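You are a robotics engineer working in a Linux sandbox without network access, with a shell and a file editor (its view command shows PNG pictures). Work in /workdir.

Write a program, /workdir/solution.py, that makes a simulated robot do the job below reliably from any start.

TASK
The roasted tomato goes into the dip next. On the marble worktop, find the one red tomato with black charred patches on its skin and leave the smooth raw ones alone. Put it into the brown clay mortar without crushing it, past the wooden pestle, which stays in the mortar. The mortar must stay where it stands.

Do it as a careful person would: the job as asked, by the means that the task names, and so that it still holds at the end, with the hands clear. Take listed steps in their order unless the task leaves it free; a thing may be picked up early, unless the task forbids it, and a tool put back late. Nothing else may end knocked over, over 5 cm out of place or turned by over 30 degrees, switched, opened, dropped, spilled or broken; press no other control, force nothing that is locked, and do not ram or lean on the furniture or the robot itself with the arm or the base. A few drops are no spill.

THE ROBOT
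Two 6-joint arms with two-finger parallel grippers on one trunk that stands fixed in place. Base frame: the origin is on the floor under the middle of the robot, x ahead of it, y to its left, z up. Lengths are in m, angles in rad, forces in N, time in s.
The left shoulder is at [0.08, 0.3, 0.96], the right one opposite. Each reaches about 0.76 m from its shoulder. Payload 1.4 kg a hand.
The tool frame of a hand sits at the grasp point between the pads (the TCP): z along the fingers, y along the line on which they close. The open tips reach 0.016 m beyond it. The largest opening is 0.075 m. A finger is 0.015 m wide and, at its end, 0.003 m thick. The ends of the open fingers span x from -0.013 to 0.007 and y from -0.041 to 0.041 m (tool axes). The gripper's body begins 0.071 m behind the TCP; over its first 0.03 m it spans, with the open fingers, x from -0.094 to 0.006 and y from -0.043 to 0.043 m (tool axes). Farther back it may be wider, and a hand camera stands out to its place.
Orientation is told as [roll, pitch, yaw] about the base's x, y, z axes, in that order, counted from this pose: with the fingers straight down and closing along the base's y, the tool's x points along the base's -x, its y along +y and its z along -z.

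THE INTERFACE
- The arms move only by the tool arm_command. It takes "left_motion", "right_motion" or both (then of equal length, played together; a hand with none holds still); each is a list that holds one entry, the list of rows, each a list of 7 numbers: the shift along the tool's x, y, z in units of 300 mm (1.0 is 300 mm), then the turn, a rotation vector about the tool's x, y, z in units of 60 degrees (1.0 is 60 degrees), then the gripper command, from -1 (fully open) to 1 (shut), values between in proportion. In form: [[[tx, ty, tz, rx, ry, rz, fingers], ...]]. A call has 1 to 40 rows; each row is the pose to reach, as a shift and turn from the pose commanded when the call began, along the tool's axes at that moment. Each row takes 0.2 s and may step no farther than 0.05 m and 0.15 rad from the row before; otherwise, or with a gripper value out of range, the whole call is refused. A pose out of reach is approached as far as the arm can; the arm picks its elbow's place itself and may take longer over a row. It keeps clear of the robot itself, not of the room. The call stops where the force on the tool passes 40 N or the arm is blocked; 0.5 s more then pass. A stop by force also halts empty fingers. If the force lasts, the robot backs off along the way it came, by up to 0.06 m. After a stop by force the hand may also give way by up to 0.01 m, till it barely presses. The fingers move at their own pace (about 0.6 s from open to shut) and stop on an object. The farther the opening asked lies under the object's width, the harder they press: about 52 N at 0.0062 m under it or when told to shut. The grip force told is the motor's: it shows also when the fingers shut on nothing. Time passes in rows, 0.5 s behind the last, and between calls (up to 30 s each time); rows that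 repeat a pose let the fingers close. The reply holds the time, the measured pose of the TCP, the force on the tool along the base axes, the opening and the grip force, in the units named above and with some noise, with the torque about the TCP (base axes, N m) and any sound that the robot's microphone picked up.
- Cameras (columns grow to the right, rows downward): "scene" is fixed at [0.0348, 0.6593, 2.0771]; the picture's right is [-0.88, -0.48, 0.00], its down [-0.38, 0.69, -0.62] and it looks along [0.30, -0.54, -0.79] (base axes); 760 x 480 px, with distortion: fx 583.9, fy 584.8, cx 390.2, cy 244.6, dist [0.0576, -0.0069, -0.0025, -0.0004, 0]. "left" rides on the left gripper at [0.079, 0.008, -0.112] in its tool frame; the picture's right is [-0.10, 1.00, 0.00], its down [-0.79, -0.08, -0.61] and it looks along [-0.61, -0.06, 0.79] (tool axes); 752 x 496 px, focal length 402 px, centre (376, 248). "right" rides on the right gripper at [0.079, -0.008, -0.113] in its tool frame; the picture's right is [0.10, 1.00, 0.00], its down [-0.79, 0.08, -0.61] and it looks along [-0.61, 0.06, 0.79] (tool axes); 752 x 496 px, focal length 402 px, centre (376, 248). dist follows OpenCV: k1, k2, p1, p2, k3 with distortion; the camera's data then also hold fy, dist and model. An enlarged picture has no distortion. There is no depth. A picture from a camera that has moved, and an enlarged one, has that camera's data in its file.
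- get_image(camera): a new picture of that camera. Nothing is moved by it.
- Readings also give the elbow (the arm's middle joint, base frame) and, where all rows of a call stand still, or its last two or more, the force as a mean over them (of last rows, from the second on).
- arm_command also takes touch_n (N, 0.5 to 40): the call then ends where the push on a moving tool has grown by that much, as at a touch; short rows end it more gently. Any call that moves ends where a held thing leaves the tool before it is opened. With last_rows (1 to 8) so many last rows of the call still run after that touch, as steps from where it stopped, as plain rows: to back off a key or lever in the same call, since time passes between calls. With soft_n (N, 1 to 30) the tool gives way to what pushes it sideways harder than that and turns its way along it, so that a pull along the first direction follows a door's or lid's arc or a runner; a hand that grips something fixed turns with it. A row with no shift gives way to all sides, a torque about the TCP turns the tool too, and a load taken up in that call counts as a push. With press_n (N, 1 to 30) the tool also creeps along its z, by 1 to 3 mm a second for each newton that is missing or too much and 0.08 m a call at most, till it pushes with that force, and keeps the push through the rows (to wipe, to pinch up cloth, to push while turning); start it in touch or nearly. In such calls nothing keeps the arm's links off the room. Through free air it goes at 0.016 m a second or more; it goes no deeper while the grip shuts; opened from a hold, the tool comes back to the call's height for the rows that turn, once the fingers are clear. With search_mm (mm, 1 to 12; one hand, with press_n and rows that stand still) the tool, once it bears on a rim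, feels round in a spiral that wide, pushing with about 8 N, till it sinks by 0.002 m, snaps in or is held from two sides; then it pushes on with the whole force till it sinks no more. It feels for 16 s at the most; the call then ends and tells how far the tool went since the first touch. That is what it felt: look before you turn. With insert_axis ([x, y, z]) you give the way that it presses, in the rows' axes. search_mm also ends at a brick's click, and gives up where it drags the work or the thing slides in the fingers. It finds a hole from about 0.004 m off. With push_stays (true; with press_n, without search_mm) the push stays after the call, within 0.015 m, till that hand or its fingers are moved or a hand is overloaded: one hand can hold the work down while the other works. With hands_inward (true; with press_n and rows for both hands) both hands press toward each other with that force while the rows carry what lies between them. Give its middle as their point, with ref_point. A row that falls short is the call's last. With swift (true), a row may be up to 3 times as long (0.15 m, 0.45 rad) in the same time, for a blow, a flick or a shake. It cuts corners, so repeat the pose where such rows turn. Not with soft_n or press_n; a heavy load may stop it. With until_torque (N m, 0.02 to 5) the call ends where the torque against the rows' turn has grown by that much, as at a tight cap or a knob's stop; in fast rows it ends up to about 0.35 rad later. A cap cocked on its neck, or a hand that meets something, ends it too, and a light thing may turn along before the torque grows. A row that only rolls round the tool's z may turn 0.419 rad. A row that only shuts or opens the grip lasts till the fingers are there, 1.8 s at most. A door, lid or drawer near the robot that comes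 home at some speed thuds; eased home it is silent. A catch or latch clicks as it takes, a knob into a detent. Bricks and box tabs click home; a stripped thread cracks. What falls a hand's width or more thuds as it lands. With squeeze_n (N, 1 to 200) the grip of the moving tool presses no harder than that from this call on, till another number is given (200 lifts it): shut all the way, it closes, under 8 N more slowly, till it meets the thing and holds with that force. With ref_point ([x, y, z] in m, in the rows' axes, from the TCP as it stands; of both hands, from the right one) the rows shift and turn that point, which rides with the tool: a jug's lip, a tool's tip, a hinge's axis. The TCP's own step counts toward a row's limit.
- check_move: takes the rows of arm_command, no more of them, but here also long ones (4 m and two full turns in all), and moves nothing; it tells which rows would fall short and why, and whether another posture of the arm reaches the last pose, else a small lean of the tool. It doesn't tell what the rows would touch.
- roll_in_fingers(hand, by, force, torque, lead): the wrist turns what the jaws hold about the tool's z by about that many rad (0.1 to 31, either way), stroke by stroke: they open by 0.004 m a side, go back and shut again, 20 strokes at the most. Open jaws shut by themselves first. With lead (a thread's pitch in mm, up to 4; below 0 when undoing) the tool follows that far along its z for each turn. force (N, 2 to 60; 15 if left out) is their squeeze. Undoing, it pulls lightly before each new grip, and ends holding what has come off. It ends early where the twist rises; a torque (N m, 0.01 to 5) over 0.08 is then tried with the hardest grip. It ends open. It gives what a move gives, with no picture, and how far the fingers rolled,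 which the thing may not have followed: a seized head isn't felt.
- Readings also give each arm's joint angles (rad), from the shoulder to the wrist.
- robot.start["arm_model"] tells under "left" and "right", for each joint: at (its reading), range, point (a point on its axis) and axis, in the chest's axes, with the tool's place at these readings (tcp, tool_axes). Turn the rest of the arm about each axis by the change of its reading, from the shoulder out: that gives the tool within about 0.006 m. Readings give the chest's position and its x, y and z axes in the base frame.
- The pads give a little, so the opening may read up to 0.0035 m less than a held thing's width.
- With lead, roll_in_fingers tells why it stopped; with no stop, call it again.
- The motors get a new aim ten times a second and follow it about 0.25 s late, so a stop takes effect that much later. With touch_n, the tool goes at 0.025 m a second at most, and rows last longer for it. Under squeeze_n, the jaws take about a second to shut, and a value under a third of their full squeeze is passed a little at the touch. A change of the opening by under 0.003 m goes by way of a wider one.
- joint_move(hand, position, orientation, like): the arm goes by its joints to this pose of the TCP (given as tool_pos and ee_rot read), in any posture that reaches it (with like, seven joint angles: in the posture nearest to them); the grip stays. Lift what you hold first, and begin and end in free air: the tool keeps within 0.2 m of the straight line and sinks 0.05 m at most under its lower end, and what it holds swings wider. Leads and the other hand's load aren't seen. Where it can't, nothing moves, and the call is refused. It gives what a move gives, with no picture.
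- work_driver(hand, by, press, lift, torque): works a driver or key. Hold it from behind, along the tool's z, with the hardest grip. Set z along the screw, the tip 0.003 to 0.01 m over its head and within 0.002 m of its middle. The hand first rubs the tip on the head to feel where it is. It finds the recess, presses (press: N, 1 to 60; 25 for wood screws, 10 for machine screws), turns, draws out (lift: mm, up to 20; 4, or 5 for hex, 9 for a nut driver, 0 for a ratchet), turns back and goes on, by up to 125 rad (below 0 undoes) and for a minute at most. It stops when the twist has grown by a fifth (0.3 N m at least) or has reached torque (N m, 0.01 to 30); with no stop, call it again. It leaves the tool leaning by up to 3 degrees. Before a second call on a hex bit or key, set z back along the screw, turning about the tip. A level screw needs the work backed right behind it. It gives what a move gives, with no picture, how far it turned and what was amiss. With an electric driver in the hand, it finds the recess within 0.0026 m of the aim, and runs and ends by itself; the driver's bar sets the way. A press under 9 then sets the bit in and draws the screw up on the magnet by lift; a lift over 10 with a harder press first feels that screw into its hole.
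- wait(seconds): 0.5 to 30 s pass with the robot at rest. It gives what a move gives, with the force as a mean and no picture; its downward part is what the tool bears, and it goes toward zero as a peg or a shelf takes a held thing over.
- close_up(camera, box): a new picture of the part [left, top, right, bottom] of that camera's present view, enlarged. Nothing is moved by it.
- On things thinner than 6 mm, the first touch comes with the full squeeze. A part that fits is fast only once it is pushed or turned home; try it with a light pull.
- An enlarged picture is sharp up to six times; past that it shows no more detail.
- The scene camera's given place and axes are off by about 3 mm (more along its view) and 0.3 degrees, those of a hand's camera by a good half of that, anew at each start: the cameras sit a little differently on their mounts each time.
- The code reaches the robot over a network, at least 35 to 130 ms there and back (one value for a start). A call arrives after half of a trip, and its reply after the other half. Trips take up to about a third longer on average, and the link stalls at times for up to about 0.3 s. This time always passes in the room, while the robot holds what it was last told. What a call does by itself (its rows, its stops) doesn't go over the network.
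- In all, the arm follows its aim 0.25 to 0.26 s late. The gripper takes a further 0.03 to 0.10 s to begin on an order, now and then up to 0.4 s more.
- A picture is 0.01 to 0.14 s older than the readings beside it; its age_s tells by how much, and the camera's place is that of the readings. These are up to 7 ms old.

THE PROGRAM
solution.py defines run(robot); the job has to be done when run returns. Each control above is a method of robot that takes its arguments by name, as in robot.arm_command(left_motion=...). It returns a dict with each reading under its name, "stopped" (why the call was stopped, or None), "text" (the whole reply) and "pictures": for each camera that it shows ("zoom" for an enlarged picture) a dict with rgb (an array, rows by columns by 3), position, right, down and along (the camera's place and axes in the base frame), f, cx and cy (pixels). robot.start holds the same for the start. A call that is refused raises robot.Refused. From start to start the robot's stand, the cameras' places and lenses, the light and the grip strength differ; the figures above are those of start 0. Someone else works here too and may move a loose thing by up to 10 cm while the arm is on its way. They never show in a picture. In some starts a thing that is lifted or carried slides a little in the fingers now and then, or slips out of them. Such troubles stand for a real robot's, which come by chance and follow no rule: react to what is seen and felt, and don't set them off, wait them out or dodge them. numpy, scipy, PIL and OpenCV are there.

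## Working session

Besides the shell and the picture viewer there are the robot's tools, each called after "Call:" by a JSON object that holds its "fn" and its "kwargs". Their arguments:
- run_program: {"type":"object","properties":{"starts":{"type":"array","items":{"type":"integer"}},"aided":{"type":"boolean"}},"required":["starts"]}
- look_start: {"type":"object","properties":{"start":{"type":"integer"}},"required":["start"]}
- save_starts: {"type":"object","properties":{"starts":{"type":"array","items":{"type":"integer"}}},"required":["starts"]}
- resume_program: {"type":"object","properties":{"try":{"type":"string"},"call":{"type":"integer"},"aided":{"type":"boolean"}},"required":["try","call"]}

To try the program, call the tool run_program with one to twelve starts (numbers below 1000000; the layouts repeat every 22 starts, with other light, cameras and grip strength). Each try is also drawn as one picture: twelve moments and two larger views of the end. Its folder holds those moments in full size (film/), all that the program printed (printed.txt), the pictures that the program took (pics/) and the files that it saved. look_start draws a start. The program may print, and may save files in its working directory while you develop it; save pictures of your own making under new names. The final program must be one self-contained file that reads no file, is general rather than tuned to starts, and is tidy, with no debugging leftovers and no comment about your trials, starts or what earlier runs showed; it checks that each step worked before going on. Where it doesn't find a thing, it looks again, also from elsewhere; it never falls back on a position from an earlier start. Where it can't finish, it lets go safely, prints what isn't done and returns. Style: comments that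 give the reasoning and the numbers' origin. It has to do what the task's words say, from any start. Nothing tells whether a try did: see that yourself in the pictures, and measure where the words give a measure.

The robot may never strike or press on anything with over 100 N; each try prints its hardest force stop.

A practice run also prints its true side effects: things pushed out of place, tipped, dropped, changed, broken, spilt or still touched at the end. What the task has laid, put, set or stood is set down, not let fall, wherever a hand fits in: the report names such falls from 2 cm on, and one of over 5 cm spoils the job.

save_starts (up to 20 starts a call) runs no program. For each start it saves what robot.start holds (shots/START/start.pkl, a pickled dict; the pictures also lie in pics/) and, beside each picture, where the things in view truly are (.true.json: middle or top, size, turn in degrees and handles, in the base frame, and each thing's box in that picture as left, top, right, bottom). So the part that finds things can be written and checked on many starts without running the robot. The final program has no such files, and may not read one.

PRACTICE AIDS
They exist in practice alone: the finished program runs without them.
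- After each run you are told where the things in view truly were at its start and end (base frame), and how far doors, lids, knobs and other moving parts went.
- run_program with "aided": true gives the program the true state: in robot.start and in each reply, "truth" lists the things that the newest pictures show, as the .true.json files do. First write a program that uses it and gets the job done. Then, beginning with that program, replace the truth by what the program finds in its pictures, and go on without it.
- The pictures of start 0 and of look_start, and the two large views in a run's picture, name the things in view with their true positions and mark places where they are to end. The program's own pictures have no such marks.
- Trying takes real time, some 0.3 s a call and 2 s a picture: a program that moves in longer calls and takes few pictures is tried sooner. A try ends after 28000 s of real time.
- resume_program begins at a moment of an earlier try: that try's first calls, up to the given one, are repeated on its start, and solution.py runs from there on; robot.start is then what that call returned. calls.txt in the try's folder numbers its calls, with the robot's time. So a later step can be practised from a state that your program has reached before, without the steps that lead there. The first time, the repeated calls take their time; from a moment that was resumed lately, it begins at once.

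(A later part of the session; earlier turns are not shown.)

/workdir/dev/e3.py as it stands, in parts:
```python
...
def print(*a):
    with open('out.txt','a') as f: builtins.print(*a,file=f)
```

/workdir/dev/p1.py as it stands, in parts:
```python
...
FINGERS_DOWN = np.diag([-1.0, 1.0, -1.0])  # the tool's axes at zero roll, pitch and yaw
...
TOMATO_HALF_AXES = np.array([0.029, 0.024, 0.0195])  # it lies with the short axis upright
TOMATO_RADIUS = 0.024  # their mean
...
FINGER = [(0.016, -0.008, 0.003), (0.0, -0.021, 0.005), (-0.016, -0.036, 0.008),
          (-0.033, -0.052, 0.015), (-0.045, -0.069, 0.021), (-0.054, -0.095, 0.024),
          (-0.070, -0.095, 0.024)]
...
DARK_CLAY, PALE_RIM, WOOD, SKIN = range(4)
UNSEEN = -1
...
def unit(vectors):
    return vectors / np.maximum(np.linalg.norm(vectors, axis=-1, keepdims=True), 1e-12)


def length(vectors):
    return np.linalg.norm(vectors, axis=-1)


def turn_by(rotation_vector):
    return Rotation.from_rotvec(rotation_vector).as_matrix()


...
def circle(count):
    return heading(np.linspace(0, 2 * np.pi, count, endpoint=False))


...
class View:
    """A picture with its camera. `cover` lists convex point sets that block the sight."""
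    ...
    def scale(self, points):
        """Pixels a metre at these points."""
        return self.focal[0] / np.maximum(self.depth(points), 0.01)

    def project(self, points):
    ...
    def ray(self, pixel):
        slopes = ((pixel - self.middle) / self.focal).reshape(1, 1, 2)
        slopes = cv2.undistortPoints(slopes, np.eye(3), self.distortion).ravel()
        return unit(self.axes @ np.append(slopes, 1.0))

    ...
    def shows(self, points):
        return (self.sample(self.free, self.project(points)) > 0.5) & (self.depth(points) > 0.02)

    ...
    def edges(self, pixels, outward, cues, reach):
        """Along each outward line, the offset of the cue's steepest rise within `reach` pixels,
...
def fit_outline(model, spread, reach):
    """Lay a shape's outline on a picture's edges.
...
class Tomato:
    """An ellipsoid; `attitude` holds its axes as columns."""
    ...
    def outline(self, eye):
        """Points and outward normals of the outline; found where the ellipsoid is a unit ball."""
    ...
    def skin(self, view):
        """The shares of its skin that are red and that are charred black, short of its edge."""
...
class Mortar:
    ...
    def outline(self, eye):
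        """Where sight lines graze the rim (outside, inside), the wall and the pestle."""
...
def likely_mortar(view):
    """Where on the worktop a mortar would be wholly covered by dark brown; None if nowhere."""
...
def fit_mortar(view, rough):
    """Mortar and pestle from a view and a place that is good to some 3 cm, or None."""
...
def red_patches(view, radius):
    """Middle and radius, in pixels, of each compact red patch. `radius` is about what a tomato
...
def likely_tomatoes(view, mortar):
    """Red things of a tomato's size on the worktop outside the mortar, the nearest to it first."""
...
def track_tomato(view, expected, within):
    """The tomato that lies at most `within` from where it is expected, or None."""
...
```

```bash
cd /workdir/dev; cat base.py; echo ------; cat e2.py; echo ------; cat t1.py
```

```text
import numpy as np, cv2, pickle
from scipy.spatial.transform import Rotation as Rot
DOWN=np.diag([-1.,1.,-1.])
def rv(v): return Rot.from_rotvec(v).as_matrix()
def lg(R): return Rot.from_matrix(R).as_rotvec()
def unit(v): v=np.asarray(v,float); return v/np.linalg.norm(v)
def from_rpy(a): return Rot.from_euler('xyz',a).as_matrix()@DOWN
def to_rpy(R): return Rot.from_matrix(R@DOWN).as_euler('xyz')
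def aim(az,tilt,roll=0.): return rv([0,0,az])@rv([0,-tilt,0])@DOWN@rv([0,0,roll])
class Kin:
    def __init__(s,start,side):
        m=start['arm_model'][side]; s.use=[0,1,3,4,5,6]
        C=np.array(start['chest axes']).T; c=np.array(start['chest position'])
        s.q0=np.array(m['at'])[s.use]; s.rng=np.array(m['range'])[s.use]
        s.pt=np.array(m['point'])[s.use]@C.T+c; s.ax=np.array([unit(a) for a in np.array(m['axis'])[s.use]])@C.T
        s.p0=C@np.array(m['tcp'])+c; s.R0=Rot.from_matrix(C@np.array(m['tool_axes']).T).as_matrix()
    def fk(s,q):
        R=np.eye(3);t=np.zeros(3);P=[];A=[]
        for a,p,d in zip(s.ax,s.pt,q-s.q0):
            P.append(R@p+t);A.append(R@a)
            r=cv2.Rodrigues(a*d)[0]; t=t+R@(p-r@p); R=R@r
        return R@s.p0+t,R@s.R0,np.array(P),np.array(A)
    def ik(s,p,R,q=None):
        q=(s.q0 if q is None else q).copy()
        for i in range(60):
            a,B,P,A=s.fk(q)
            e=np.r_[p-a,0.2*cv2.Rodrigues(R@B.T)[0].ravel()]
            if np.linalg.norm(e)<2e-4: return q
            J=np.r_[np.cross(A,a-P).T,0.2*A.T]
            d=np.linalg.solve(J.T@J+1e-4*np.eye(6),J.T@e)
            q=np.clip(q+d*min(1,0.4/np.abs(d).max()),s.rng[:,0],s.rng[:,1])
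        return None
class Arm:
    def __init__(s,robot,side,log):
        s.r=robot;s.side=side;s.log=log;s.last=robot.start;s.kin=Kin(robot.start,side) if 'arm_model' in robot.start else None
        s.p,s.R=s.pose();s.g=-1.
    def pose(s): return np.array(s.last[s.side+'_tool_pos']),from_rpy(s.last[s.side+'_ee_rot'])
    def go(s,way,g=None,step=0.035,turn=0.12,hold=0,**kw):
        if g is not None: s.g=g
        rows=[];p0,R0=s.p,s.R
        for p,R in way:
            p=np.array(p,float);w=lg(R0.T@R);n=max(1,int(np.ceil(max(np.linalg.norm(p-p0)/step,np.linalg.norm(w)/turn))))
            for i in range(1,n+1): rows.append((p0+(p-p0)*i/n,R0@rv(w*i/n)))
            p0,R0=p,R
        rows+= [rows[-1]]*hold
        while rows:
            part,rows=rows[:40],rows[40:]
            m=[[*map(float,s.R.T@(p-s.p)/0.3),*map(float,lg(s.R.T@R)/np.radians(60)),float(s.g)] for p,R in part]
            s.last=s.r.arm_command(**{s.side+'_motion':[m]},**kw); s.p,s.R=part[-1]
            a,B=s.pose();L=s.last
            print(s.p.round(3),((a-s.p)*1e3).round().astype(int),np.round(L[s.side+'_wrist_force']).astype(int),L[s.side+'_grip_width'],L[s.side+'_gripper_force'])
            s.log.append(('move',s.p,s.R,plain(L)))
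            if L['stopped'] or 'out of reach' in L['text']:
                print(L['text'][-600:]); raise Halt()
        return s.last
    def q(s): return np.array(s.last[s.side+'_joint angles'])[s.kin.use]
    def swing(s,p,R,**kw):
        q0=s.kin.ik(s.p,s.R,s.q());q0=s.q() if q0 is None else q0
        q1=s.kin.ik(np.array(p,float),R)
        if q1 is None: print('no ik',p); raise Halt()
        n=int(np.abs(q1-q0).max()/0.06)+1
        return s.go([s.kin.fk(q0+(q1-q0)*i/n)[:2] for i in range(1,n+1)],step=0.048,turn=0.14,**kw)
class Halt(Exception): pass
def plain(L):
    d={k:L[k] for k in L if k!='pictures'}
    d['pictures']={c:{k:p[k] for k in p} for c,p in L.get('pictures',{}).items()}
    return d
def project(c,P):
    P=np.atleast_2d(P)-c['position']; z=P@c['along']; x=P@c['right']/z; y=P@c['down']/z
    if c.get('dist') is not None:
        k1,k2,p1,p2,k3=c['dist'];r=x*x+y*y;g=1+r*(k1+r*(k2+r*k3))
        x,y=x*g+2*p1*x*y+p2*(r+2*x*x),y*g+p1*(r+2*y*y)+2*p2*x*y
    return np.c_[c['f']*x+c['cx'],c.get('fy',c['f'])*y+c['cy']]
def zoom(robot,c,P,rad):
    u,v=project(c,P)[0];h=c['f']*rad/((P-c['position'])@c['along']);H,W=c['rgb'].shape[:2]
    return robot.close_up(camera='scene',box=[int(max(0,u-h)),int(max(0,v-h)),int(min(W,u+h)),int(min(H,v+h))])
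------
def run(robot):
    log=[]
    try: job(robot,log)
    except Halt: pass
    pickle.dump(log,open('log.pkl','wb'))
def job(robot,log):
    A=Arm(robot,'right',log);c=robot.start['pictures']['scene']
    T={o['name']:np.array(o['centre']) for o in robot.start['truth']}
    def keep(n,r):
        log.append((n,A.p,A.R,plain(r)))
        for o in r['truth']:
            if o['name'] in('roasted tomato','clay mortar','wooden pestle','side plate'):
                if o['name'] in T and np.linalg.norm(T[o['name']]-o['centre'])>0.0015: print('  *',n,o['name'],o['centre'],o['yaw'],o['tilt'])
                T[o['name']]=np.array(o['centre'])
        return r
    hand=lambda n: keep(n,robot.get_image(camera='right'))
    M=lambda: np.r_[T['clay mortar'][:2],0]
    azi=lambda p: np.arctan2(p[1]+0.3,p[0]-0.06)
    if A.p[2]<1: A.go([([0.3,-0.3,1.03],aim(0,0.15))])
    A.swing([0.27,-0.36,1.12],aim(-0.2,0.7))
    keep('s',robot.get_image(camera='scene'));keep('zm',zoom(robot,c,M()+[0.02,0,1.04],0.17))
    keep('zt',zoom(robot,c,T['roasted tomato'],0.09))
    az=azi(M());h=np.array([np.cos(az),np.sin(az),0])
    def at(r,z,t): return M()+h*r+[0,0,z],aim(az,np.radians(t))
    far=M()[0]>0.55
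    A.swing(*at(-0.15,1.13,45))
    A.swing(*at(-0.05,1.11,42 if far else 35),hold=1);hand('m0')
    A.swing(*at(-0.15,1.13,45))
    t=T['roasted tomato'];R=aim(azi(t),0.8)
    A.swing(t-R[:,2]*0.16+[0,0,0.06],R)
    A.swing(t-R[:,2]*0.09,R,hold=1);hand('t0')
    t=T['roasted tomato'];R=aim(azi(t),0.8)
    A.go([(t-R[:,2]*0.05,R)],hold=1);hand('t1')
    t=T['roasted tomato']
    A.go([(t+[0,0,0.003]-(A.pose()[0]-A.p),R)],step=0.012,hold=1);hand('t2')
    A.go([(A.p,R)],g=1,hold=6,squeeze_n=6);hand('t3');keep('zg',zoom(robot,c,t,0.12))
    A.go([(A.p-R[:,2]*0.06,R)],step=0.015,hold=1);hand('t4')
    A.swing(t-R[:,2]*0.16+[0,0,0.06],R)
    az=azi(M());h=np.array([np.cos(az),np.sin(az),0])
    A.swing(*at(-0.15,1.12,45));hand('m1')
    A.swing(*at(-0.05,1.11,42 if far else 35),hold=1);hand('m2')
    A.go([at(-0.025,1.06,34 if far else 28)],step=0.012,hold=1);hand('m3')
    A.go([at(-0.02,1.025,29 if far else 24)],step=0.008,hold=1);hand('m3b');p,R=at(-0.025,0.982,23 if far else 19);A.go([(p+[0,-0.006,0],R)],step=0.006,hold=1);hand('m4');keep('zi',zoom(robot,c,M()+[-0.02,0,1.06],0.14))
    w=A.last['right_grip_width']
    A.go([(A.p,A.R)],g=1-2*(w+0.01)/0.075,hold=3);keep('zo',zoom(robot,c,M()+[-0.02,0,1.06],0.14))
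    A.go([at(-0.025,1.06,34 if far else 28),at(-0.05,1.11,42 if far else 35)],step=0.012);hand('m5')
    A.swing(*at(-0.2,1.13,45));A.swing([0.27,-0.36,1.12],aim(-0.2,0.7));keep('ze',zoom(robot,c,M()+[0,0,1.02],0.13))

import builtins
def print(*a):
    with open('out.txt','a') as f: builtins.print(*a,file=f)
------
from p1 import *
import pickle,json,glob,time
np.set_printoptions(suppress=True,precision=1,linewidth=200)
for s in range(40):
    d=pickle.load(open(f'../shots/{s}/start.pkl','rb'));T={o['name']:np.array(o['centre']) for o in json.load(open(f'../shots/{s}/pics/000_scene.true.json'))['things']}
    t0=time.time();v=View(d['pictures']['scene']);m0=likely_mortar(v);m=fit_mortar(v,m0) if m0 else None
    ts=likely_tomatoes(v,m or m0)
    print(s,((m0.base-T['clay mortar'])[:2]*1e3).round(),m and (((m.base-T['clay mortar'])[:2]*1e3).round().tolist(),round(np.degrees(m.lean)),(m.astray[:2]*1e3).round().tolist()),len(ts),ts and ((ts[0].centre-T['roasted tomato'])[:2]*1e3).round(),'%.1fs'%(time.time()-t0))
```

```bash
cd /workdir/dev; cat model.py; echo ------; cat opt1.py; echo ------; cat cal.py; echo -----; cat show.py sheet.py
```

```text
def hand_points(w):
    P=[]
    Z=[0.016,0.0,-0.016,-0.033,-0.045,-0.054,-0.070]
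    X=[-0.008,-0.021,-0.036,-0.052,-0.069,-0.095,-0.095]
    T=[0.003,0.005,0.008,0.015,0.021,0.024,0.024]
    for z,x0,t in zip(Z,X,T):
        for x in np.linspace(x0,0.006,int((0.006-x0)/0.015)+2):
            for s in(-1,1): P+=[(x,s*(w/2+t),z),(x,s*w/2,z)]
    for z in(-0.068,-0.09):
        for y in np.linspace(-.043,.043,7): P+=[(-0.095,y,z),(0.006,y,z),(-0.045,y,z)]
    for y in(-.017,0,.017): P.append((-0.094,y,-0.112))
    for a in np.linspace(0,6.28,12,endpoint=False):
        P.append((-0.044+.03*np.cos(a),.03*np.sin(a),-0.14))
        for z in(-0.165,-0.21):P.append((-0.044+.068*np.cos(a),.068*np.sin(a),z))
    for x in np.linspace(-0.015,0.07,9): P+=[(x,-.012,-0.120),(x,.004,-0.120)]
    for x,z in[(.068,-.12),(.087,-.106),(.099,-.124),(.08,-.138)]: P+=[(x,-.021,z),(x,.005,z)]
    return np.array(P)
PROF=np.array([[0,.91],[.04,.915],[.06,.95],[.067,.97],[.08,1.01],[.093,1.045]])
def d_mortar(P,m):
    r=np.hypot(P[:,0]-m[0],P[:,1]-m[1]);Q=np.c_[r,P[:,2]]
    d=np.hypot(r-0.095,P[:,2]-1.052)-0.0105
    for a,b in zip(PROF[:-1],PROF[1:]):
        t=np.clip((Q-a)@(b-a)/((b-a)@(b-a)),0,1);d=np.minimum(d,np.linalg.norm(Q-a-t[:,None]*(b-a),axis=1)-0.005)
    return d
PAX=np.array([.469*.978,.469*.208,.883])
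def d_pestle(P,m):
    c=np.array([m[0]+.059,m[1]+.027,1.058]);t=np.clip((P-c)@PAX,-.123,.135)
    return np.linalg.norm(P-c-t[:,None]*PAX,axis=1)-np.interp(t,[-.1,.15],[.027,.015])
------
from base import *
exec(open('model.py').read())
from scipy.optimize import minimize
np.set_printoptions(suppress=True,precision=3,linewidth=150)
K=Kin(pickle.load(open('../shots/24/start.pkl','rb')),'right')
def reach(p,R):
    w=p+R@[-0.044,0,-0.1665]; h=unit(np.r_[w[:2]-K.pt[0,:2],0]);n=np.cross([0,0,1],h)
    z=R[:,2];z=unit(z-n*(z@n));j4=w-0.074*z
    return np.linalg.norm(j4-np.r_[K.pt[0,:2]+0.02*h[:2],0.96])
for m in ([.57,-.2],[.52,-.2],[.52,-.25]):
  for w in(0.056,0.064):
    H=hand_points(w)
    for z in (0.975,0.985,0.995,1.005):
        def pose(v): 
            R=aim(v[2],v[3],v[4]);t=np.array([m[0]+v[0]*.1,m[1]+v[1]*.1,z]);return t,t-R@[0,0,0.005],R
        def cons(v):
            t,p,R=pose(v);P=p+H@R.T
            return np.r_[d_mortar(P,m)-v[5]*.1,d_pestle(P,m)-v[5]*.1,d_mortar(t[None],m)-.024,d_pestle(t[None],m)-.024,0.505-reach(p,R)]*10
        out=[]
        for roll in(-1.5,-.6,0,.6,1.5):
            r=minimize(lambda v:-v[5],[-.3,-.2,0.1,.3,roll,0],constraints={'type':'ineq','fun':cons},method='SLSQP',bounds=[(-.6,.6)]*2+[(-2,2),(0,1),(-3,3),(-1,1)])
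            if r.success and K.ik(*pose(r.x)[1:]) is not None: out.append(r.x)
        v=max(out,key=lambda v:v[5]);t,p,R=pose(v)
        print(m,w,z,'clear %.1f'%(v[5]*100),v[:2]*100,np.degrees(v[2:5]).round(),'reach %.3f'%reach(p,R),K.ik(p,R))
------
from base import *
import glob,copy
from scipy.ndimage import map_coordinates
np.set_printoptions(suppress=True,precision=1,linewidth=200)
exec(open('model.py').read())
class View:
    def __init__(s,c):
        s.c={k:c[k] for k in c if k!='rgb'};s.raw=c['rgb'];a=cv2.GaussianBlur(c['rgb'].astype(np.float32),(0,0),1.0)
        lo=a.min(2);w=np.median(a[lo>=np.percentile(lo,75)],0);s.rgb=a/w
        s.G=np.log(s.rgb[...,1]+.15);s.B=np.log(s.rgb[...,2]+.1);s.mask=np.zeros(lo.shape,np.uint8)
        s.W=(s.rgb[...,1]-s.rgb[...,2])
    def moved(s,x,about):
        v=copy.copy(s);c=v.c=dict(s.c);R=rv([x[3],x[4],x[5]]);c['position']=about+x[:3]+R@(c['position']-about)
        for k in('right','down','along'): c[k]=R@c[k]
        return v
def pest(sh,m):
    a=np.array([m[0]+sh[5],m[1]+sh[6],0.96]);b=np.array([m[0]+sh[7],m[1]+sh[8],1.06]);return a,b-a
PZ=[-.1,.3,.6,1.,1.6,2.2]
def outline(C,m,sh):
    Rm,a,h,r0,r1=sh[:5];ph=np.linspace(0,2*np.pi,72,endpoint=False);e=np.c_[np.cos(ph),np.sin(ph),0*ph];U=np.array([0,0,1.])
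    c=np.r_[m,h]+Rm*e;v=c-C;vr=(v*e).sum(1);vz=v[:,2];d=np.hypot(vr,vz);vr,vz=vr/d,vz/d;k=a/d;s=np.sqrt(1-k*k)
    P=[];N=[];K=[]
    for sg in(1,-1):
        n=(-k*vr-sg*s*vz)[:,None]*e+(-k*vz+sg*s*vr)[:,None]*U;P.append(c+a*n);N.append(n);K+=[0 if sg>0 else 1]*72
    z=np.linspace(0.95,1.025,10);sl=(r1-r0)/0.07;r=r0+sl*(z-0.955);D=np.hypot(*(C[:2]-m));pc=np.arctan2(C[1]-m[1],C[0]-m[0])
    for sg in(1,-1):
        p=pc+sg*np.arccos(np.clip((r-sl*(z-C[2]))/D,-1,1));e=np.c_[np.cos(p),np.sin(p),0*p]
        P.append(np.r_[m,0]+r[:,None]*e+z[:,None]*U);N.append((e-sl*U)/np.hypot(1,sl));K+=[2]*10
    a,d=pest(sh,m);t=np.linspace(-.1,2.2,24);c=a+t[:,None]*d;rad=np.interp(t,PZ,sh[9:15]);u=unit(d)
    w=(C-a)-u*((C-a)@u);D=np.linalg.norm(w);w/=D;k=rad/D
    for sg in(1,-1):
        n=k[:,None]*w+sg*np.sqrt(1-k*k)[:,None]*np.cross(u,w);P.append(c+rad[:,None]*n);N.append(n);K+=[3]*24
    return np.vstack(P),np.vstack(N),np.array(K)
def valid(v,P,N,K,m,sh):
    C=v.c['position'];Q=P+0.003*N;d=Q-C;d/=np.linalg.norm(d,axis=1)[:,None];T=np.linspace(-.25,.25,126)
    S=Q[:,None]+T[None,:,None]*d[:,None];r=np.hypot(S[...,0]-m[0],S[...,1]-m[1]);z=S[...,2]
    rim=np.hypot(r-sh[0],z-sh[2])<sh[1];ro=np.maximum(.056,sh[3]+(sh[4]-sh[3])/.07*(z-.955));body=(r<ro)&(z>.9)&(z<sh[2])
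    a,u=pest(sh,m);u=unit(u);t=np.clip((S-a)@u,0,.26);pe=np.linalg.norm(S-a-t[...,None]*u,axis=2)<.031
    ok=np.where(K==3,~((rim|(body&(r>ro-.012)))&(T<0)).any(1),np.where(K==1,(body&(T>0.03)).any(1)&(N[:,2]>.5),~(rim|body).any(1))&~pe.any(1))
    uv=project(v.c,P);H,W=v.G.shape;ok&=(uv[:,0]>5)&(uv[:,0]<W-6)&(uv[:,1]>5)&(uv[:,1]<H-6)&((P-C)@v.c['along']>.02)
    ij=np.clip(uv,0,[W-1,H-1]).astype(int);return ok&(v.mask[ij[:,1],ij[:,0]]==0)
def match(v,m,sh,L):
    P,N,K=outline(v.c['position'],m,sh);ok=valid(v,P,N,K,m,sh);uv=project(v.c,P);n=project(v.c,P+.001*N)-uv;n/=np.linalg.norm(n,axis=1)[:,None]
    k=max(2,L//5);s=np.arange(-L-k,L+k+1);S=uv[:,None]+s[None,:,None]*n[:,None]
    g=lambda im: map_coordinates(im,[S[...,1],S[...,0]],order=1,mode='nearest')
    pr=np.where((K==3)[:,None],-g(v.W)*4,np.where((K==1)[:,None],-g(v.B),g(v.G)))
    ker=np.r_[np.ones(k),0,-np.ones(k)]/k;st=np.array([np.convolve(p,ker,'valid') for p in pr]);i=st.argmax(1)
    ok&=st.max(1)>.15
    return uv+(i-L)[:,None]*n,n,ok,K
def handmask(v,p,R,w,held):
    H=hand_points(w);H=H[(H[:,2]>-0.1)]
    for part in (H[(H[:,1]>w/2-1e-4)&(H[:,2]>-.071)],H[(H[:,1]<-w/2+1e-4)&(H[:,2]>-.071)],H[H[:,2]<-.05]):
        cv2.fillConvexPoly(v.mask,cv2.convexHull(project(v.c,p+part@R.T).astype(np.int32)),1)
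    if held: cv2.circle(v.mask,tuple(project(v.c,p)[0].astype(int).tolist()),85,1,-1)
    v.mask=cv2.dilate(v.mask,np.ones((21,21)))
sh=np.array([.094,.0105,1.052,.063,.088,0.008,.016,.06,.027,.024,.027,.026,.023,.02,.016])
D=[]
for f in sorted(glob.glob('../runs/00[56]_*/log.pkl')):
    for n,p,R,r in pickle.load(open(f,'rb')):
        if n=='move': pm,Rm,w=np.array(r['right_tool_pos']),from_rpy(r['right_ee_rot']),r['right_grip_width']
        if n=='zm': m=np.array([o for o in r['truth'] if o['name']=='clay mortar'][0]['centre'][:2])
        if n in('zm','m0','m1','m2','m3','m3b'):
            v=View(list(r['pictures'].values())[0]);v.rgb=None
            if n!='zm': handmask(v,pm,Rm,w,n!='m0')
            sig=np.array([.008]*3+[.06,.06,.02]) if n!='zm' else np.array([.005]*3+[.004]*3)
            D.append(dict(f=f.split('/')[2][9:],n=n,v=v,m=m,x=np.zeros(6),sig=sig,ab=pm if n!='zm' else np.r_[m,1.05]))
def res(d,x,sh):
    v=d['v'].moved(x,d['ab']);P=outline(v.c['position'],d['m'],sh)[0];return ((project(v.c,P)-d['e'])*d['nn']).sum(1)[d['ok']]
for it,L in enumerate((50,35,25,16,12,12,8,8,6,6,5,5)):
    A=np.eye(len(sh))/.01**2;b=np.zeros(len(sh))
    for g,t in(([0,1,1],1.0615),):
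        g=np.r_[g,np.zeros(len(sh)-3)];A+=np.outer(g,g)*1e13;b+=g*(t-g@sh)*1e13
    for d in D:
        d['e'],d['nn'],d['ok'],d['K']=match(d['v'].moved(d['x'],d['ab']),d['m'],sh,L if d['n']!='zm' else min(L,16))
        for j in range(3):
            r=res(d,d['x'],sh);J=np.array([(res(d,d['x']+e*1e-5,sh)-r)/1e-5 for e in np.eye(6)]).T;w=1/(1+(r/(L/4))**2)/max(4,L/2)**2
            H=J.T@(J*w[:,None])+np.diag(d['sig']**-2.);d['x']-=np.linalg.solve(H,J.T@(w*r)+d['x']/d['sig']**2)
        r=d['r']=res(d,d['x'],sh);d['sd']=np.sqrt(np.diag(np.linalg.inv(H)))
        if it>3:
            S=np.array([(res(d,d['x'],sh+e*1e-5)-r)/1e-5 for e in np.eye(len(sh))]).T;B=S.T@(J*w[:,None])
            A+=S.T@(S*w[:,None])-B@np.linalg.solve(H,B.T);b-=S.T@(w*r)
    if 3<it<11: sh=sh+np.linalg.solve(A,b)
print(sh*1000)
for d in D:
    if d['n']!='zm': print(d['f'],d['n'],d['x'][:3]*1e3,np.degrees(d['x'][3:]),d['ok'].sum(),'%.1f'%np.median(abs(d['r'])))
ims=[]
for d in D[15:21]:
    im=d['v'].raw[:,:,::-1].copy();v=d['v'].moved(d['x'],d['ab']);uv=project(v.c,outline(v.c['position'],d['m'],sh)[0])
    for u,e in zip(uv[d['ok']],d['e'][d['ok']]): cv2.circle(im,tuple(np.round(u).astype(int).tolist()),2,(0,255,0),-1)
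    ims.append(cv2.resize(im,(532,340),interpolation=cv2.INTER_AREA));print(d['n'],d['sd'][:3]*1e3,np.degrees(d['sd'][3:]))
cv2.imwrite('../view/a.png',np.vstack([np.hstack(ims[:3]),np.hstack(ims[3:])]))
-----
import sys,pickle,cv2,numpy as np
run,cols,sc=sys.argv[1],int(sys.argv[2]),float(sys.argv[3]);names=sys.argv[4:]
L={l[0]:l[3] for l in pickle.load(open(f'/workdir/runs/{run}/log.pkl','rb'))}
ims=[]
for n in names:
    im=np.zeros((496,760,3),np.uint8);a=list(L[n]['pictures'].values())[0]['rgb'][:,:,::-1];im[:a.shape[0],:a.shape[1]]=a
    im=cv2.resize(im,None,fx=sc,fy=sc,interpolation=cv2.INTER_AREA);cv2.putText(im,n,(5,15),0,.6,(255,0,0),2);ims.append(im)
while len(ims)%cols: ims.append(ims[0]*0)
cv2.imwrite('/workdir/view/a.png',np.vstack([np.hstack(ims[i:i+cols]) for i in range(0,len(ims),cols)]))
import sys
from PIL import Image,ImageDraw
out,cols,sc=sys.argv[1],int(sys.argv[2]),float(sys.argv[3]);fs=sys.argv[4:]
ims=[Image.open(f).convert('RGB') for f in fs];ims=[i.resize((int(i.width*sc),int(i.height*sc)),Image.LANCZOS) for i in ims]
w=max(i.width for i in ims);h=max(i.height for i in ims)
S=Image.new('RGB',(w*cols,h*((len(ims)+cols-1)//cols)))
for k,(i,f) in enumerate(zip(ims,fs)):
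    ImageDraw.Draw(i).text((4,4),f.replace('runs/','').replace('/pics','')[-40:],fill=(0,0,255));S.paste(i,(w*(k%cols),h*(k//cols)))
S.save(out)
```

```bash
cd /workdir/dev; cat > t2.py <<'EOF'
from p1 import *
import pickle,json,glob,time
np.set_printoptions(suppress=True,precision=1,linewidth=200)
def from_rpy(a): return Rotation.from_euler('xyz',a).as_matrix()@FINGERS_DOWN
def parts(w):
    F=[np.array([(x,s*(w/2+t_),z) for z,x0,t in FINGER for x in (x0,.006) for t_ in (0,t)]) for s in(-1,1)]
    return F+[np.array([(x,y,z) for x in(-.095,.006) for y in(-.043,.043) for z in(-.068,-.09)])]
for f in sorted(glob.glob('../runs/00[56]_*/log.pkl')):
    print(f)
    for n,p,R,r in pickle.load(open(f,'rb')):
        if n=='move': pm,Rm,w=np.array(r['right_tool_pos']),from_rpy(r['right_ee_rot']),r['right_grip_width'];continue
        T={o['name']:np.array(o['centre']) for o in r['truth']};pic=list(r['pictures'].values())[0];t0=time.time()
        if n=='s': v=View(pic);m0=likely_mortar(v);ts=likely_tomatoes(v,m0);print(' s',((m0.base-T['clay mortar'])[:2]*1e3),len(ts),end='')
        if n=='zm':
            m=fit_mortar(View(pic),m0);print(' zm',m and (((m.base-T['clay mortar'])[:2]*1e3).round().tolist(),round(np.degrees(m.lean)),(m.astray[:2]*1e3).round().tolist()),'%.1fs'%(time.time()-t0),end='')
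        if n=='zt':
            v=View(pic);t=track_tomato(v,ts[0],0.05);print(' zt',t and ((t.centre-T['roasted tomato'])*1e3,np.round(t.skin(v),2).tolist()));last=t or ts[0]
        if n in('t0','t1','t2','t3','t4','m1','m2','m3','m3b'):
            v=View(pic,[pm+P@Rm.T for P in parts(w)],0.002)
            e=last if n in('t0','t1','t2') else Tomato(pm+Rm@loc,Rm@att)
            t=track_tomato(v,e,0.12 if n=='t0' else 0.03)
            if t: last=t;loc=Rm.T@(t.centre-pm);att=Rm.T@t.attitude
            print('  ',n,t and ((loc*1e3).round().tolist(),((t.centre-T['roasted tomato'])*1e3).round().tolist(),np.round(t.skin(v),2).tolist()),'%.2fs'%(time.time()-t0))
EOF
python3 t2.py
```

```text
../runs/005_start4/log.pklTraceback (most recent call last):
  File "/workdir/dev/t2.py", line 15, in <module>
    m=fit_mortar(View(pic),m0);print(' zm',m and (((m.base-T['clay mortar'])[:2]*1e3).round().tolist(),round(np.degrees(m.lean)),(m.astray[:2]*1e3).round().tolist()),'%.1fs'%(time.time()-t0),end='')
                           ^^
NameError: name 'm0' is not defined. Did you mean: 't0'?
```

```bash
cd /workdir/dev; sed -i "s/00\[56\]_/006_/" t2.py; python3 t2.py
```

```text
../runs/006_start0/log.pkl
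 s [ 0. 10.] 3 zm ([-4.0, 9.0], 24, [2.0, 3.0]) 0.9s zt None
   t0 ([10.0, -2.0, 91.0], [-4.0, -5.0, -1.0], [0.89, 0.03]) 0.10s
   t1 ([14.0, 20.0, 36.0], [-3.0, -8.0, 0.0], [0.86, 0.07]) 0.10s
   t2 ([8.0, -1.0, -4.0], [-5.0, -7.0, -0.0], [0.91, 0.05]) 0.10s
   t3 ([11.0, -2.0, -3.0], [-5.0, -7.0, -0.0], [0.93, 0.05]) 0.10s
   t4 ([11.0, -2.0, -3.0], [-4.0, -7.0, -0.0], [0.93, 0.05]) 0.11s
   m1 ([11.0, -1.0, -3.0], [-4.0, -3.0, -3.0], [0.92, 0.05]) 0.12s
   m2 ([11.0, -1.0, -2.0], [-5.0, -4.0, -3.0], [0.94, 0.04]) 0.12s
   m3 ([11.0, -0.0, 2.0], [-3.0, -3.0, -4.0], [0.92, 0.04]) 0.12s
   m3b None 0.17s
../runs/006_start12/log.pkl
 s [  0. -10.] 1 zm ([-6.0, 1.0], 20, [1.0, 0.0]) 0.8s zt None
   t0 ([6.0, 29.0, 73.0], [-2.0, 2.0, 14.0], [0.86, 0.04]) 0.11s
   t1 ([-2.0, 6.0, 39.0], [-8.0, -1.0, 15.0], [0.91, 0.03]) 0.11s
   t2 ([-1.0, 4.0, -2.0], [-8.0, 0.0, 10.0], [0.92, 0.04]) 0.12s
   t3 ([1.0, -4.0, -3.0], [-6.0, -1.0, 10.0], [0.92, 0.05]) 0.12s
   t4 ([0.0, -4.0, -3.0], [-7.0, -2.0, 11.0], [0.92, 0.05]) 0.12s
   m1 ([-0.0, -5.0, -1.0], [-6.0, -5.0, 7.0], [0.93, 0.04]) 0.12s
   m2 ([-0.0, -4.0, -2.0], [-7.0, -4.0, 6.0], [0.94, 0.03]) 0.11s
   m3 ([-1.0, -4.0, -0.0], [-5.0, -4.0, 5.0], [0.97, 0.02]) 0.11s
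   m3b ([3.0, -6.0, -4.0], [-10.0, -6.0, 6.0], [0.94, 0.03]) 0.11s
../runs/006_start14/log.pkl
 s [0. 0.] 4 zm ([-6.0, -5.0], 25, [-5.0, 6.0]) 0.7s zt None
   t0 ([3.0, -6.0, 88.0], [-1.0, -7.0, 6.0], [0.88, 0.04]) 0.10s
   t1 ([-3.0, -5.0, 44.0], [-3.0, -8.0, 6.0], [0.91, 0.04]) 0.07s
   t2 ([4.0, -5.0, -3.0], [-1.0, -6.0, 4.0], [0.93, 0.04]) 0.07s
   t3 ([5.0, -3.0, -3.0], [0.0, -6.0, 4.0], [0.92, 0.05]) 0.07s
   t4 ([5.0, -3.0, -3.0], [1.0, -7.0, 3.0], [0.93, 0.05]) 0.07s
   m1 ([5.0, -3.0, -3.0], [-4.0, -7.0, -0.0], [0.94, 0.04]) 0.07s
   m2 ([5.0, -3.0, -3.0], [-5.0, -4.0, 1.0], [0.94, 0.03]) 0.08s
   m3 ([4.0, -2.0, -2.0], [-4.0, -3.0, 2.0], [0.97, 0.02]) 0.07s
   m3b ([-3.0, -1.0, 6.0], [5.0, 1.0, -3.0], [0.99, 0.0]) 0.07s
../runs/006_start2/log.pkl
 s [10. 10.] 2 zm ([-2.0, 7.0], 23, [2.0, 3.0]) 0.5s zt None
   t0 ([6.0, 1.0, 92.0], [-3.0, -1.0, 2.0], [0.86, 0.04]) 0.07s
   t1 ([1.0, -0.0, 45.0], [-6.0, -6.0, 4.0], [0.89, 0.04]) 0.07s
   t2 ([7.0, -1.0, -6.0], [-6.0, -5.0, 3.0], [0.93, 0.04]) 0.07s
   t3 ([10.0, -1.0, -6.0], [-4.0, -5.0, 2.0], [0.91, 0.06]) 0.07s
   t4 ([10.0, -1.0, -5.0], [-5.0, -5.0, 2.0], [0.93, 0.04]) 0.07s
   m1 ([10.0, -1.0, -6.0], [-6.0, -3.0, -2.0], [0.93, 0.05]) 0.07s
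   m2 ([11.0, -1.0, -6.0], [-8.0, -3.0, 1.0], [0.94, 0.04]) 0.07s
   m3 ([9.0, 0.0, -5.0], [-6.0, -1.0, 1.0], [0.95, 0.03]) 0.07s
   m3b None 0.13s
../runs/006_start25/log.pklTraceback (most recent call last):
  File "/workdir/dev/t2.py", line 13, in <module>
    if n=='s': v=View(pic);m0=likely_mortar(v);ts=likely_tomatoes(v,m0);print(' s',((m0.base-T['clay mortar'])[:2]*1e3),len(ts),end='')
                                                  ~~~~~~~~~~~~~~~^^^^^^
  File "/workdir/dev/p1.py", line 382, in likely_tomatoes
    for pixel, radius in red_patches(view, 0.5 * TOMATO_RADIUS * view.scale(mortar.base)):
                                                                            ^^^^^^^^^^^
AttributeError: 'NoneType' object has no attribute 'base'
```

```bash
cd /workdir/dev; cat > t3.py <<'EOF'
from p1 import *
import pickle,json,glob,time
np.set_printoptions(suppress=True,precision=2,linewidth=200)
ims=[]
for f in sorted(glob.glob('../runs/006_*/log.pkl')):
    for n,p,R,r in pickle.load(open(f,'rb')):
        if n=='zt':
            T={o['name']:np.array(o['centre']) for o in r['truth']};pic=list(r['pictures'].values())[0]
            v=View(pic);t=Tomato(T['roasted tomato'])
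            model=lambda c:(v,Tomato(t.centre+c[:3],turn_by(c[3:])))
            c,_,hits=fit_outline(model,[.02]*3+[.05,.05,.2],0.6*TOMATO_RADIUS*v.scale(t.centre))
            print(f,c*1e3,hits.mean(),v.scale(t.centre),model(c)[1].skin(v),[ (a.round(),round(b)) for a,b in red_patches(v,TOMATO_RADIUS*v.scale(t.centre))])
            im=pic['rgb'][:,:,::-1].copy()
            for u in v.project(model(c)[1].outline(v.eye)[0]): cv2.circle(im,tuple(np.round(u).astype(int).tolist()),1,(0,255,0),-1)
            ims.append(im[120:360,240:520])
cv2.imwrite('../view/a.png',np.vstack([np.hstack(ims[:4]),np.hstack(ims[4:])]))
EOF
python3 t3.py
```

```text
../runs/006_start0/log.pkl [ -0.51   6.14  -6.88  -3.72   9.23 -45.34] 0.25 2664.659893607684 (np.float64(0.6770108194246415), np.float64(0.14987838631216976)) [(array([398., 280.]), 74)]
../runs/006_start12/log.pkl [ -1.29   0.97  -0.21  -2.96  -4.88 -54.05] 0.3125 2758.8931943075427 (np.float64(0.5969775212636695), np.float64(0.1549969623329283)) [(array([409., 268.]), 72)]
../runs/006_start14/log.pkl [-7.21 -1.73 -6.02  4.64  6.39 -2.39] 0.3125 2661.9742698139958 (np.float64(0.3429159949847752), np.float64(0.11767866738312735)) [(array([377., 277.]), 43)]
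../runs/006_start2/log.pkl [-1.67  5.75  1.42 -4.59  6.78 44.86] 0.22916666666666666 2674.186496493031 (np.float64(0.691362018764154), np.float64(0.14574571336137174)) [(array([394., 268.]), 76)]
../runs/006_start25/log.pkl [ -1.17   6.19  -5.01  10.63  21.74 175.95] 0.3541666666666667 2658.611916883473 (np.float64(0.7196990805238228), np.float64(0.162069285780626)) [(array([352., 255.]), 67)]
../runs/006_start29/log.pkl [  1.79   3.59  -1.59  -9.11 -14.77 -21.71] 0.20833333333333334 2775.0758892982685 (np.float64(0.564030131826742), np.float64(0.24976459510357815)) [(array([375., 302.]), 68), (array([442., 268.]), 29)]
../runs/006_start38/log.pkl [  1.46  -3.2   -3.    -5.62  19.66 -21.51] 0.3125 2656.916704021708 (np.float64(0.7807356776688551), np.float64(0.10000899361453368)) [(array([399., 252.]), 73)]
../runs/006_start9/log.pkl [ -0.81  -1.7   -4.62  -4.79  11.43 -34.07] 0.25 2664.311448276782 (np.float64(0.6773455377574371), np.float64(0.14280871260276295)) [(array([407., 258.]), 74)]
```

View /workdir/view/a.png

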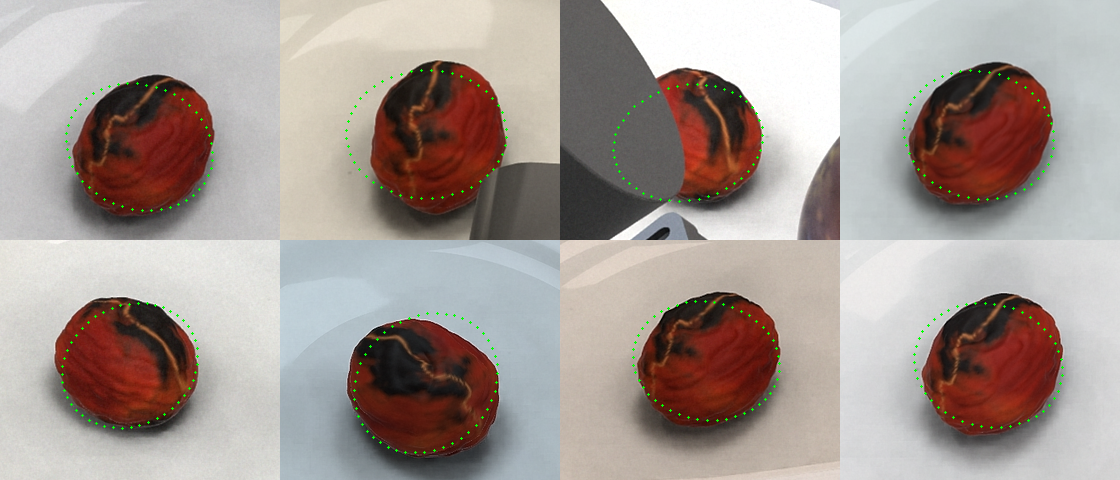

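```bash
cd /workdir/dev; cat > t4.py <<'EOF'
import p1
from p1 import *
import pickle,json,glob,time
np.set_printoptions(suppress=True,precision=1,linewidth=200)
def from_rpy(a): return Rotation.from_euler('xyz',a).as_matrix()@FINGERS_DOWN
def parts(w):
    F=[np.array([(x,s*(w/2+t_),z) for z,x0,t in FINGER for x in (x0,.006) for t_ in (0,t)]) for s in(-1,1)]
    return F+[np.array([(x,y,z) for x in(-.095,.006) for y in(-.043,.043) for z in(-.068,-.09)])]
D=[]
for f in sorted(glob.glob('../runs/006_*/log.pkl')):
    for n,p,R,r in pickle.load(open(f,'rb')):
        if n=='move': pm,Rm,w=np.array(r['right_tool_pos']),from_rpy(r['right_ee_rot']),r['right_grip_width'];continue
        if n in('zt','t0','t1','t2'):
            o=[o for o in r['truth'] if o['name']=='roasted tomato'][0];pic=list(r['pictures'].values())[0]
            v=View(pic) if n=='zt' else View(pic,[pm+P@Rm.T for P in parts(w)],0.002)
            t=Tomato(np.array(o['centre']),turn_by([0,0,np.pi/2]))
            px,rad=min(red_patches(v,TOMATO_RADIUS*v.scale(t.centre)),key=lambda a:length(a[0]-v.project(t.centre)))
            c=v.eye+v.ray(px)*length(t.centre-v.eye)
            D.append(dict(f=f[-15:-8],n=n,v=v,c=c,true=t.centre,yaw=np.pi/2,rgb=pic['rgb'],pm=pm,Rm=Rm,ty=o['yaw']))
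ax=np.array([.029,.025,.021])
def res(d,x,ax):
    p1.TOMATO_HALF_AXES[:]=ax
    return ((d['v'].project(Tomato(x[:3],turn_by([0,0,x[3]])).outline(d['v'].eye)[0])-d['e'])*d['o']).sum(1)[d['ok']]
for L in(25,15,10,8,6):
    for d in D:
        p1.TOMATO_HALF_AXES[:]=ax
        P,N=Tomato(d['c'],turn_by([0,0,d['yaw']])).outline(d['v'].eye);px=d['v'].project(P);o=unit(d['v'].project(P+.001*N)-px)
        off,ok=d['v'].edges(px,o,np.where(d['v'].shows(P),SKIN,UNSEEN),L);d['e']=px+off[:,None]*o;d['o']=o;d['ok']=ok
    def F(x):
        return np.concatenate([np.r_[res(d,x[3+4*i:7+4*i],x[:3]),(length(x[3+4*i:6+4*i]-d['v'].eye)-length(d['true']-d['v'].eye))/(0.01 if d['n']!='zt' else 0.001),(x[6+4*i]-np.pi/2)/.2] for i,d in enumerate(D)])
    x=least_squares(F,np.r_[ax,np.concatenate([np.r_[d['c'],d['yaw']] for d in D])],loss='soft_l1',f_scale=2,x_scale='jac',max_nfev=8).x
    ax=x[:3]
    for i,d in enumerate(D): d['c']=x[3+4*i:6+4*i];d['yaw']=x[6+4*i]
    print(ax*1e3)
for d in D: print(d['f'],d['n'],(d['c']-d['true'])*1e3,d['Rm'].T@(d['c']-d['pm'])*1e3,round(np.degrees(d['yaw'])),d['ty'],np.percentile(abs(res(d,np.r_[d['c'],d['yaw']],ax)),[50,80]),d['ok'].sum())
ims=[]
for d in D[:8]:
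    im=d['rgb'][:,:,::-1].copy();v=d['v']
    for u in v.project(Tomato(d['c'],turn_by([0,0,d['yaw']])).outline(v.eye)[0]): cv2.circle(im,tuple(np.round(u).astype(int).tolist()),1,(0,255,0),-1)
    im=cv2.copyMakeBorder(im,200,200,200,200,0);u,w=v.project(d['c']).astype(int)+200
    ims.append(im[w-120:w+120,u-140:u+140])
cv2.imwrite('../view/a.png',np.vstack([np.hstack(ims[:4]),np.hstack(ims[4:])]))
EOF
python3 t4.py
```

```text
[28.4 23.5 21.1]
[28.5 23.8 21.3]
[28.5 23.8 21.3]
[28.5 23.8 21.4]
[28.5 23.9 21.4]
_start0 zt [-3.3  6.3 -3.8] [-17.4 474.2 271.1] 89 -90.0 [0.9 1.1] 48
_start0 t0 [ 0.6 -0.9 -4.4] [ 8.2 -1.1 97.8] 84 -90.0 [1. 1.] 48
_start0 t1 [ 0.8 -2.9 -2.7] [12.  22.  42.3] 84 -93.0 [1.  1.6] 48
_start0 t2 [ 1.2 -0.2 -2.7] [3.4 1.1 4.2] 83 -95.0 [0.9 1.6] 48
start12 zt [-5.4  0.4 -1.4] [ 11.8 408.9 243.3] 89 -90.0 [1.1 2.6] 48
start12 t0 [ 0.2  5.8 12. ] [ 4.5 30.9 77.5] 84 -88.0 [0.9 1. ] 48
start12 t1 [-1.6  6.4 11.7] [-6.8  8.  48.2] 82 -88.0 [1. 1.] 48
start12 t2 [-1.7  7.6  9. ] [-6.2  6.4  6. ] 85 -92.0 [1. 2.] 43
start14 zt [-4.3 -1.8 -2.8] [ 18.  457.8 238.7] 88 -90.0 [0.2 1.1] 31
start14 t0 [ 4.7 -0.6  2.3] [ 0.6 -4.9 96.6] 85 -90.0 [0.9 1.1] 48
start14 t1 [ 4.  -0.3  2.5] [-7.4 -4.  54.5] 86 -90.0 [0.9 1.1] 48
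start14 t2 [5.9 1.8 1.6] [-1.9 -3.3  5.8] 94 -90.0 [1. 2.] 48
_start2 zt [-0.8  3.6 -1.3] [ 18.1 463.1 238.8] 89 -90.0 [0.9 1.1] 48
_start2 t0 [ 0.1  2.5 -0.7] [ 5.2  2.2 97.1] 82 -90.0 [0.9 1. ] 48
_start2 t1 [-0.1  0.6  0.4] [-3.4  1.2 53.9] 81 -90.0 [0.8 1.2] 48
_start2 t2 [-0.4  2.1  0.7] [2.1 1.4 1.9] 87 -90.0 [1.1 2. ] 48
start25 zt [-12.    5.5  -5.3] [-12.5 472.5 263.6] 68 -90.0 [1.9 4.2] 21
start25 t0 [  2.2 -10.8 -15.7] [ 19.1 -10.2 102.5] 82 -90.0 [1.  1.1] 48
start25 t1 [  2.6  -7.8 -13.3] [ 6.9 -8.1 60.8] 82 -90.0 [1.  1.1] 48
start25 t2 [ 2.7 -3.7 -9.9] [ 9.8 -5.1 10.5] 85 -90.0 [1.1 2.2] 45
start29 zt [ 3.   3.1 -3.3] [  6.3 414.4 251.4] 91 -90.0 [1. 2.] 48
start29 t0 [-4.   6.9 14.7] [-6.8  7.8 85.2] 80 -90.0 [0.8 1. ] 48
start29 t1 [-5.7  6.9 12.9] [-13.6   8.9  43.6] 81 -90.0 [0.7 1.1] 48
start29 t2 [-7.6  8.3 10.3] [ 0.9 11.2 -2.6] 83 -91.0 [1.  2.1] 35
start38 zt [-2.4 -0.9  1.5] [ 15.4 456.3 238. ] 89 -90.0 [1.  1.5] 48
start38 t0 [  5.5 -18.3 -22.5] [ 25.6 -17.8 104.6] 85 -90.0 [0.6 1. ] 48
start38 t1 [-8.5 -0.8 26.5] [-17.    3.6  28.7] 224 -90.0 [2.6 5.9] 15
start38 t2 [  9.2 -15.8 -15.5] [ 15.5 -16.9  13.4] 83 -89.0 [1.2 1.7] 42
_start9 zt [-4.6 -0.3 -0.3] [-18.  465.9 269.5] 89 -90.0 [0.9 1.1] 48
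_start9 t0 [5.7 0.4 0.2] [ 3.1 -3.4 98.8] 80 -90.0 [0.9 1. ] 48
_start9 t1 [5.1 1.6 0.3] [-4.7 -1.4 57. ] 81 -90.0 [0.9 1.1] 48
_start9 t2 [ 5.6  4.4 -0.7] [0.6 0.3 7.6] 89 -90.0 [1.  2.3] 48
```

View /workdir/view/a.png

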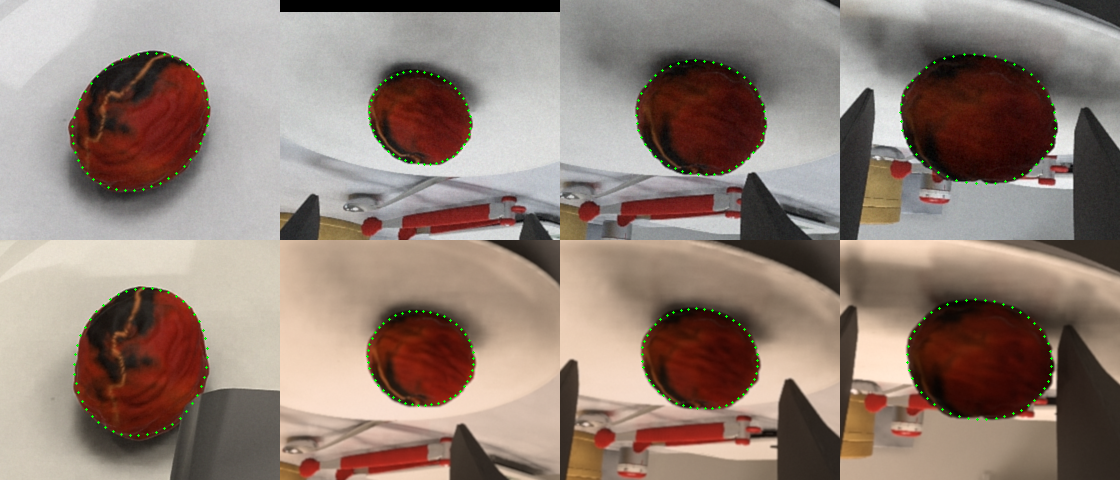

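```bash
cd /workdir/dev; cat > t5.py <<'EOF'
from p1 import *
import pickle
pics=[[l for l in pickle.load(open('../runs/006_start25/log.pkl','rb')) if l[0]=='s'][0][3]['pictures']['scene'],pickle.load(open('../shots/11/start.pkl','rb'))['pictures']['scene']]
rows=[]
for p in pics:
    view=View(p);clay = (view.redness > 1.12) & (view.redness < 2.4) & (view.green < 0.42)
    print(view.eye)
    rows.append(np.hstack([p['rgb'][:,:,::-1],np.repeat(clay[...,None],3,2).astype(np.uint8)*255]))
cv2.imwrite('../view/a.png',cv2.resize(np.vstack(rows),None,fx=.75,fy=.75,interpolation=cv2.INTER_AREA))
for s in range(40): print(s,np.round(pickle.load(open(f'../shots/{s}/start.pkl','rb'))['pictures']['scene']['position'],2),end=' ')
EOF
python3 t5.py
```

```text
[-0.0191 -0.4992  1.6658]
[-0.0753 -0.6137  1.6642]
0 [0.03 0.66 2.08] 1 [ 0.16 -0.87  2.07] 2 [0.06 0.44 1.79] 3 [ 0.13 -0.61  1.67] 4 [ 0.   -0.39  1.88] 5 [-0.18 -0.73  2.03] 6 [ 0.11 -0.35  1.86] 7 [ 0.02 -0.45  1.86] 8 [ 0.1  -0.48  1.88] 9 [0.16 0.54 1.75] 10 [ 0.03 -0.95  1.96] 11 [-0.08 -0.61  1.66] 12 [0.37 0.65 1.68] 13 [-0.04  0.55  2.13] 14 [ 0.09 -0.76  1.64] 15 [ 0.01 -0.64  1.72] 16 [ 0.28 -0.66  1.84] 17 [-0.14 -0.99  1.81] 18 [ 0.62 -0.79  1.68] 19 [ 0.51 -0.79  1.69] 20 [0.03 0.47 1.74] 21 [-0.01 -0.57  1.78] 22 [ 0.17 -0.56  1.75] 23 [-0.01 -0.49  1.81] 24 [-0.05 -0.57  1.74] 25 [-0.02 -0.5   1.67] 26 [-0.03 -0.55  1.76] 27 [-0.03 -0.55  1.76] 28 [0.09 0.54 1.71] 29 [1.04 0.37 1.64] 30 [ 0.08 -1.02  1.88] 31 [-0.2  -0.6   1.97] 32 [0.46 0.62 1.71] 33 [0.05 0.54 2.17] 34 [-0.11 -0.5   1.73] 35 [-0.01 -0.63  1.71] 36 [0.12 0.37 1.86] 37 [-0.01 -0.66  1.69] 38 [-0.04  0.67  1.68] 39 [-0.05 -0.8   2.06] 
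```

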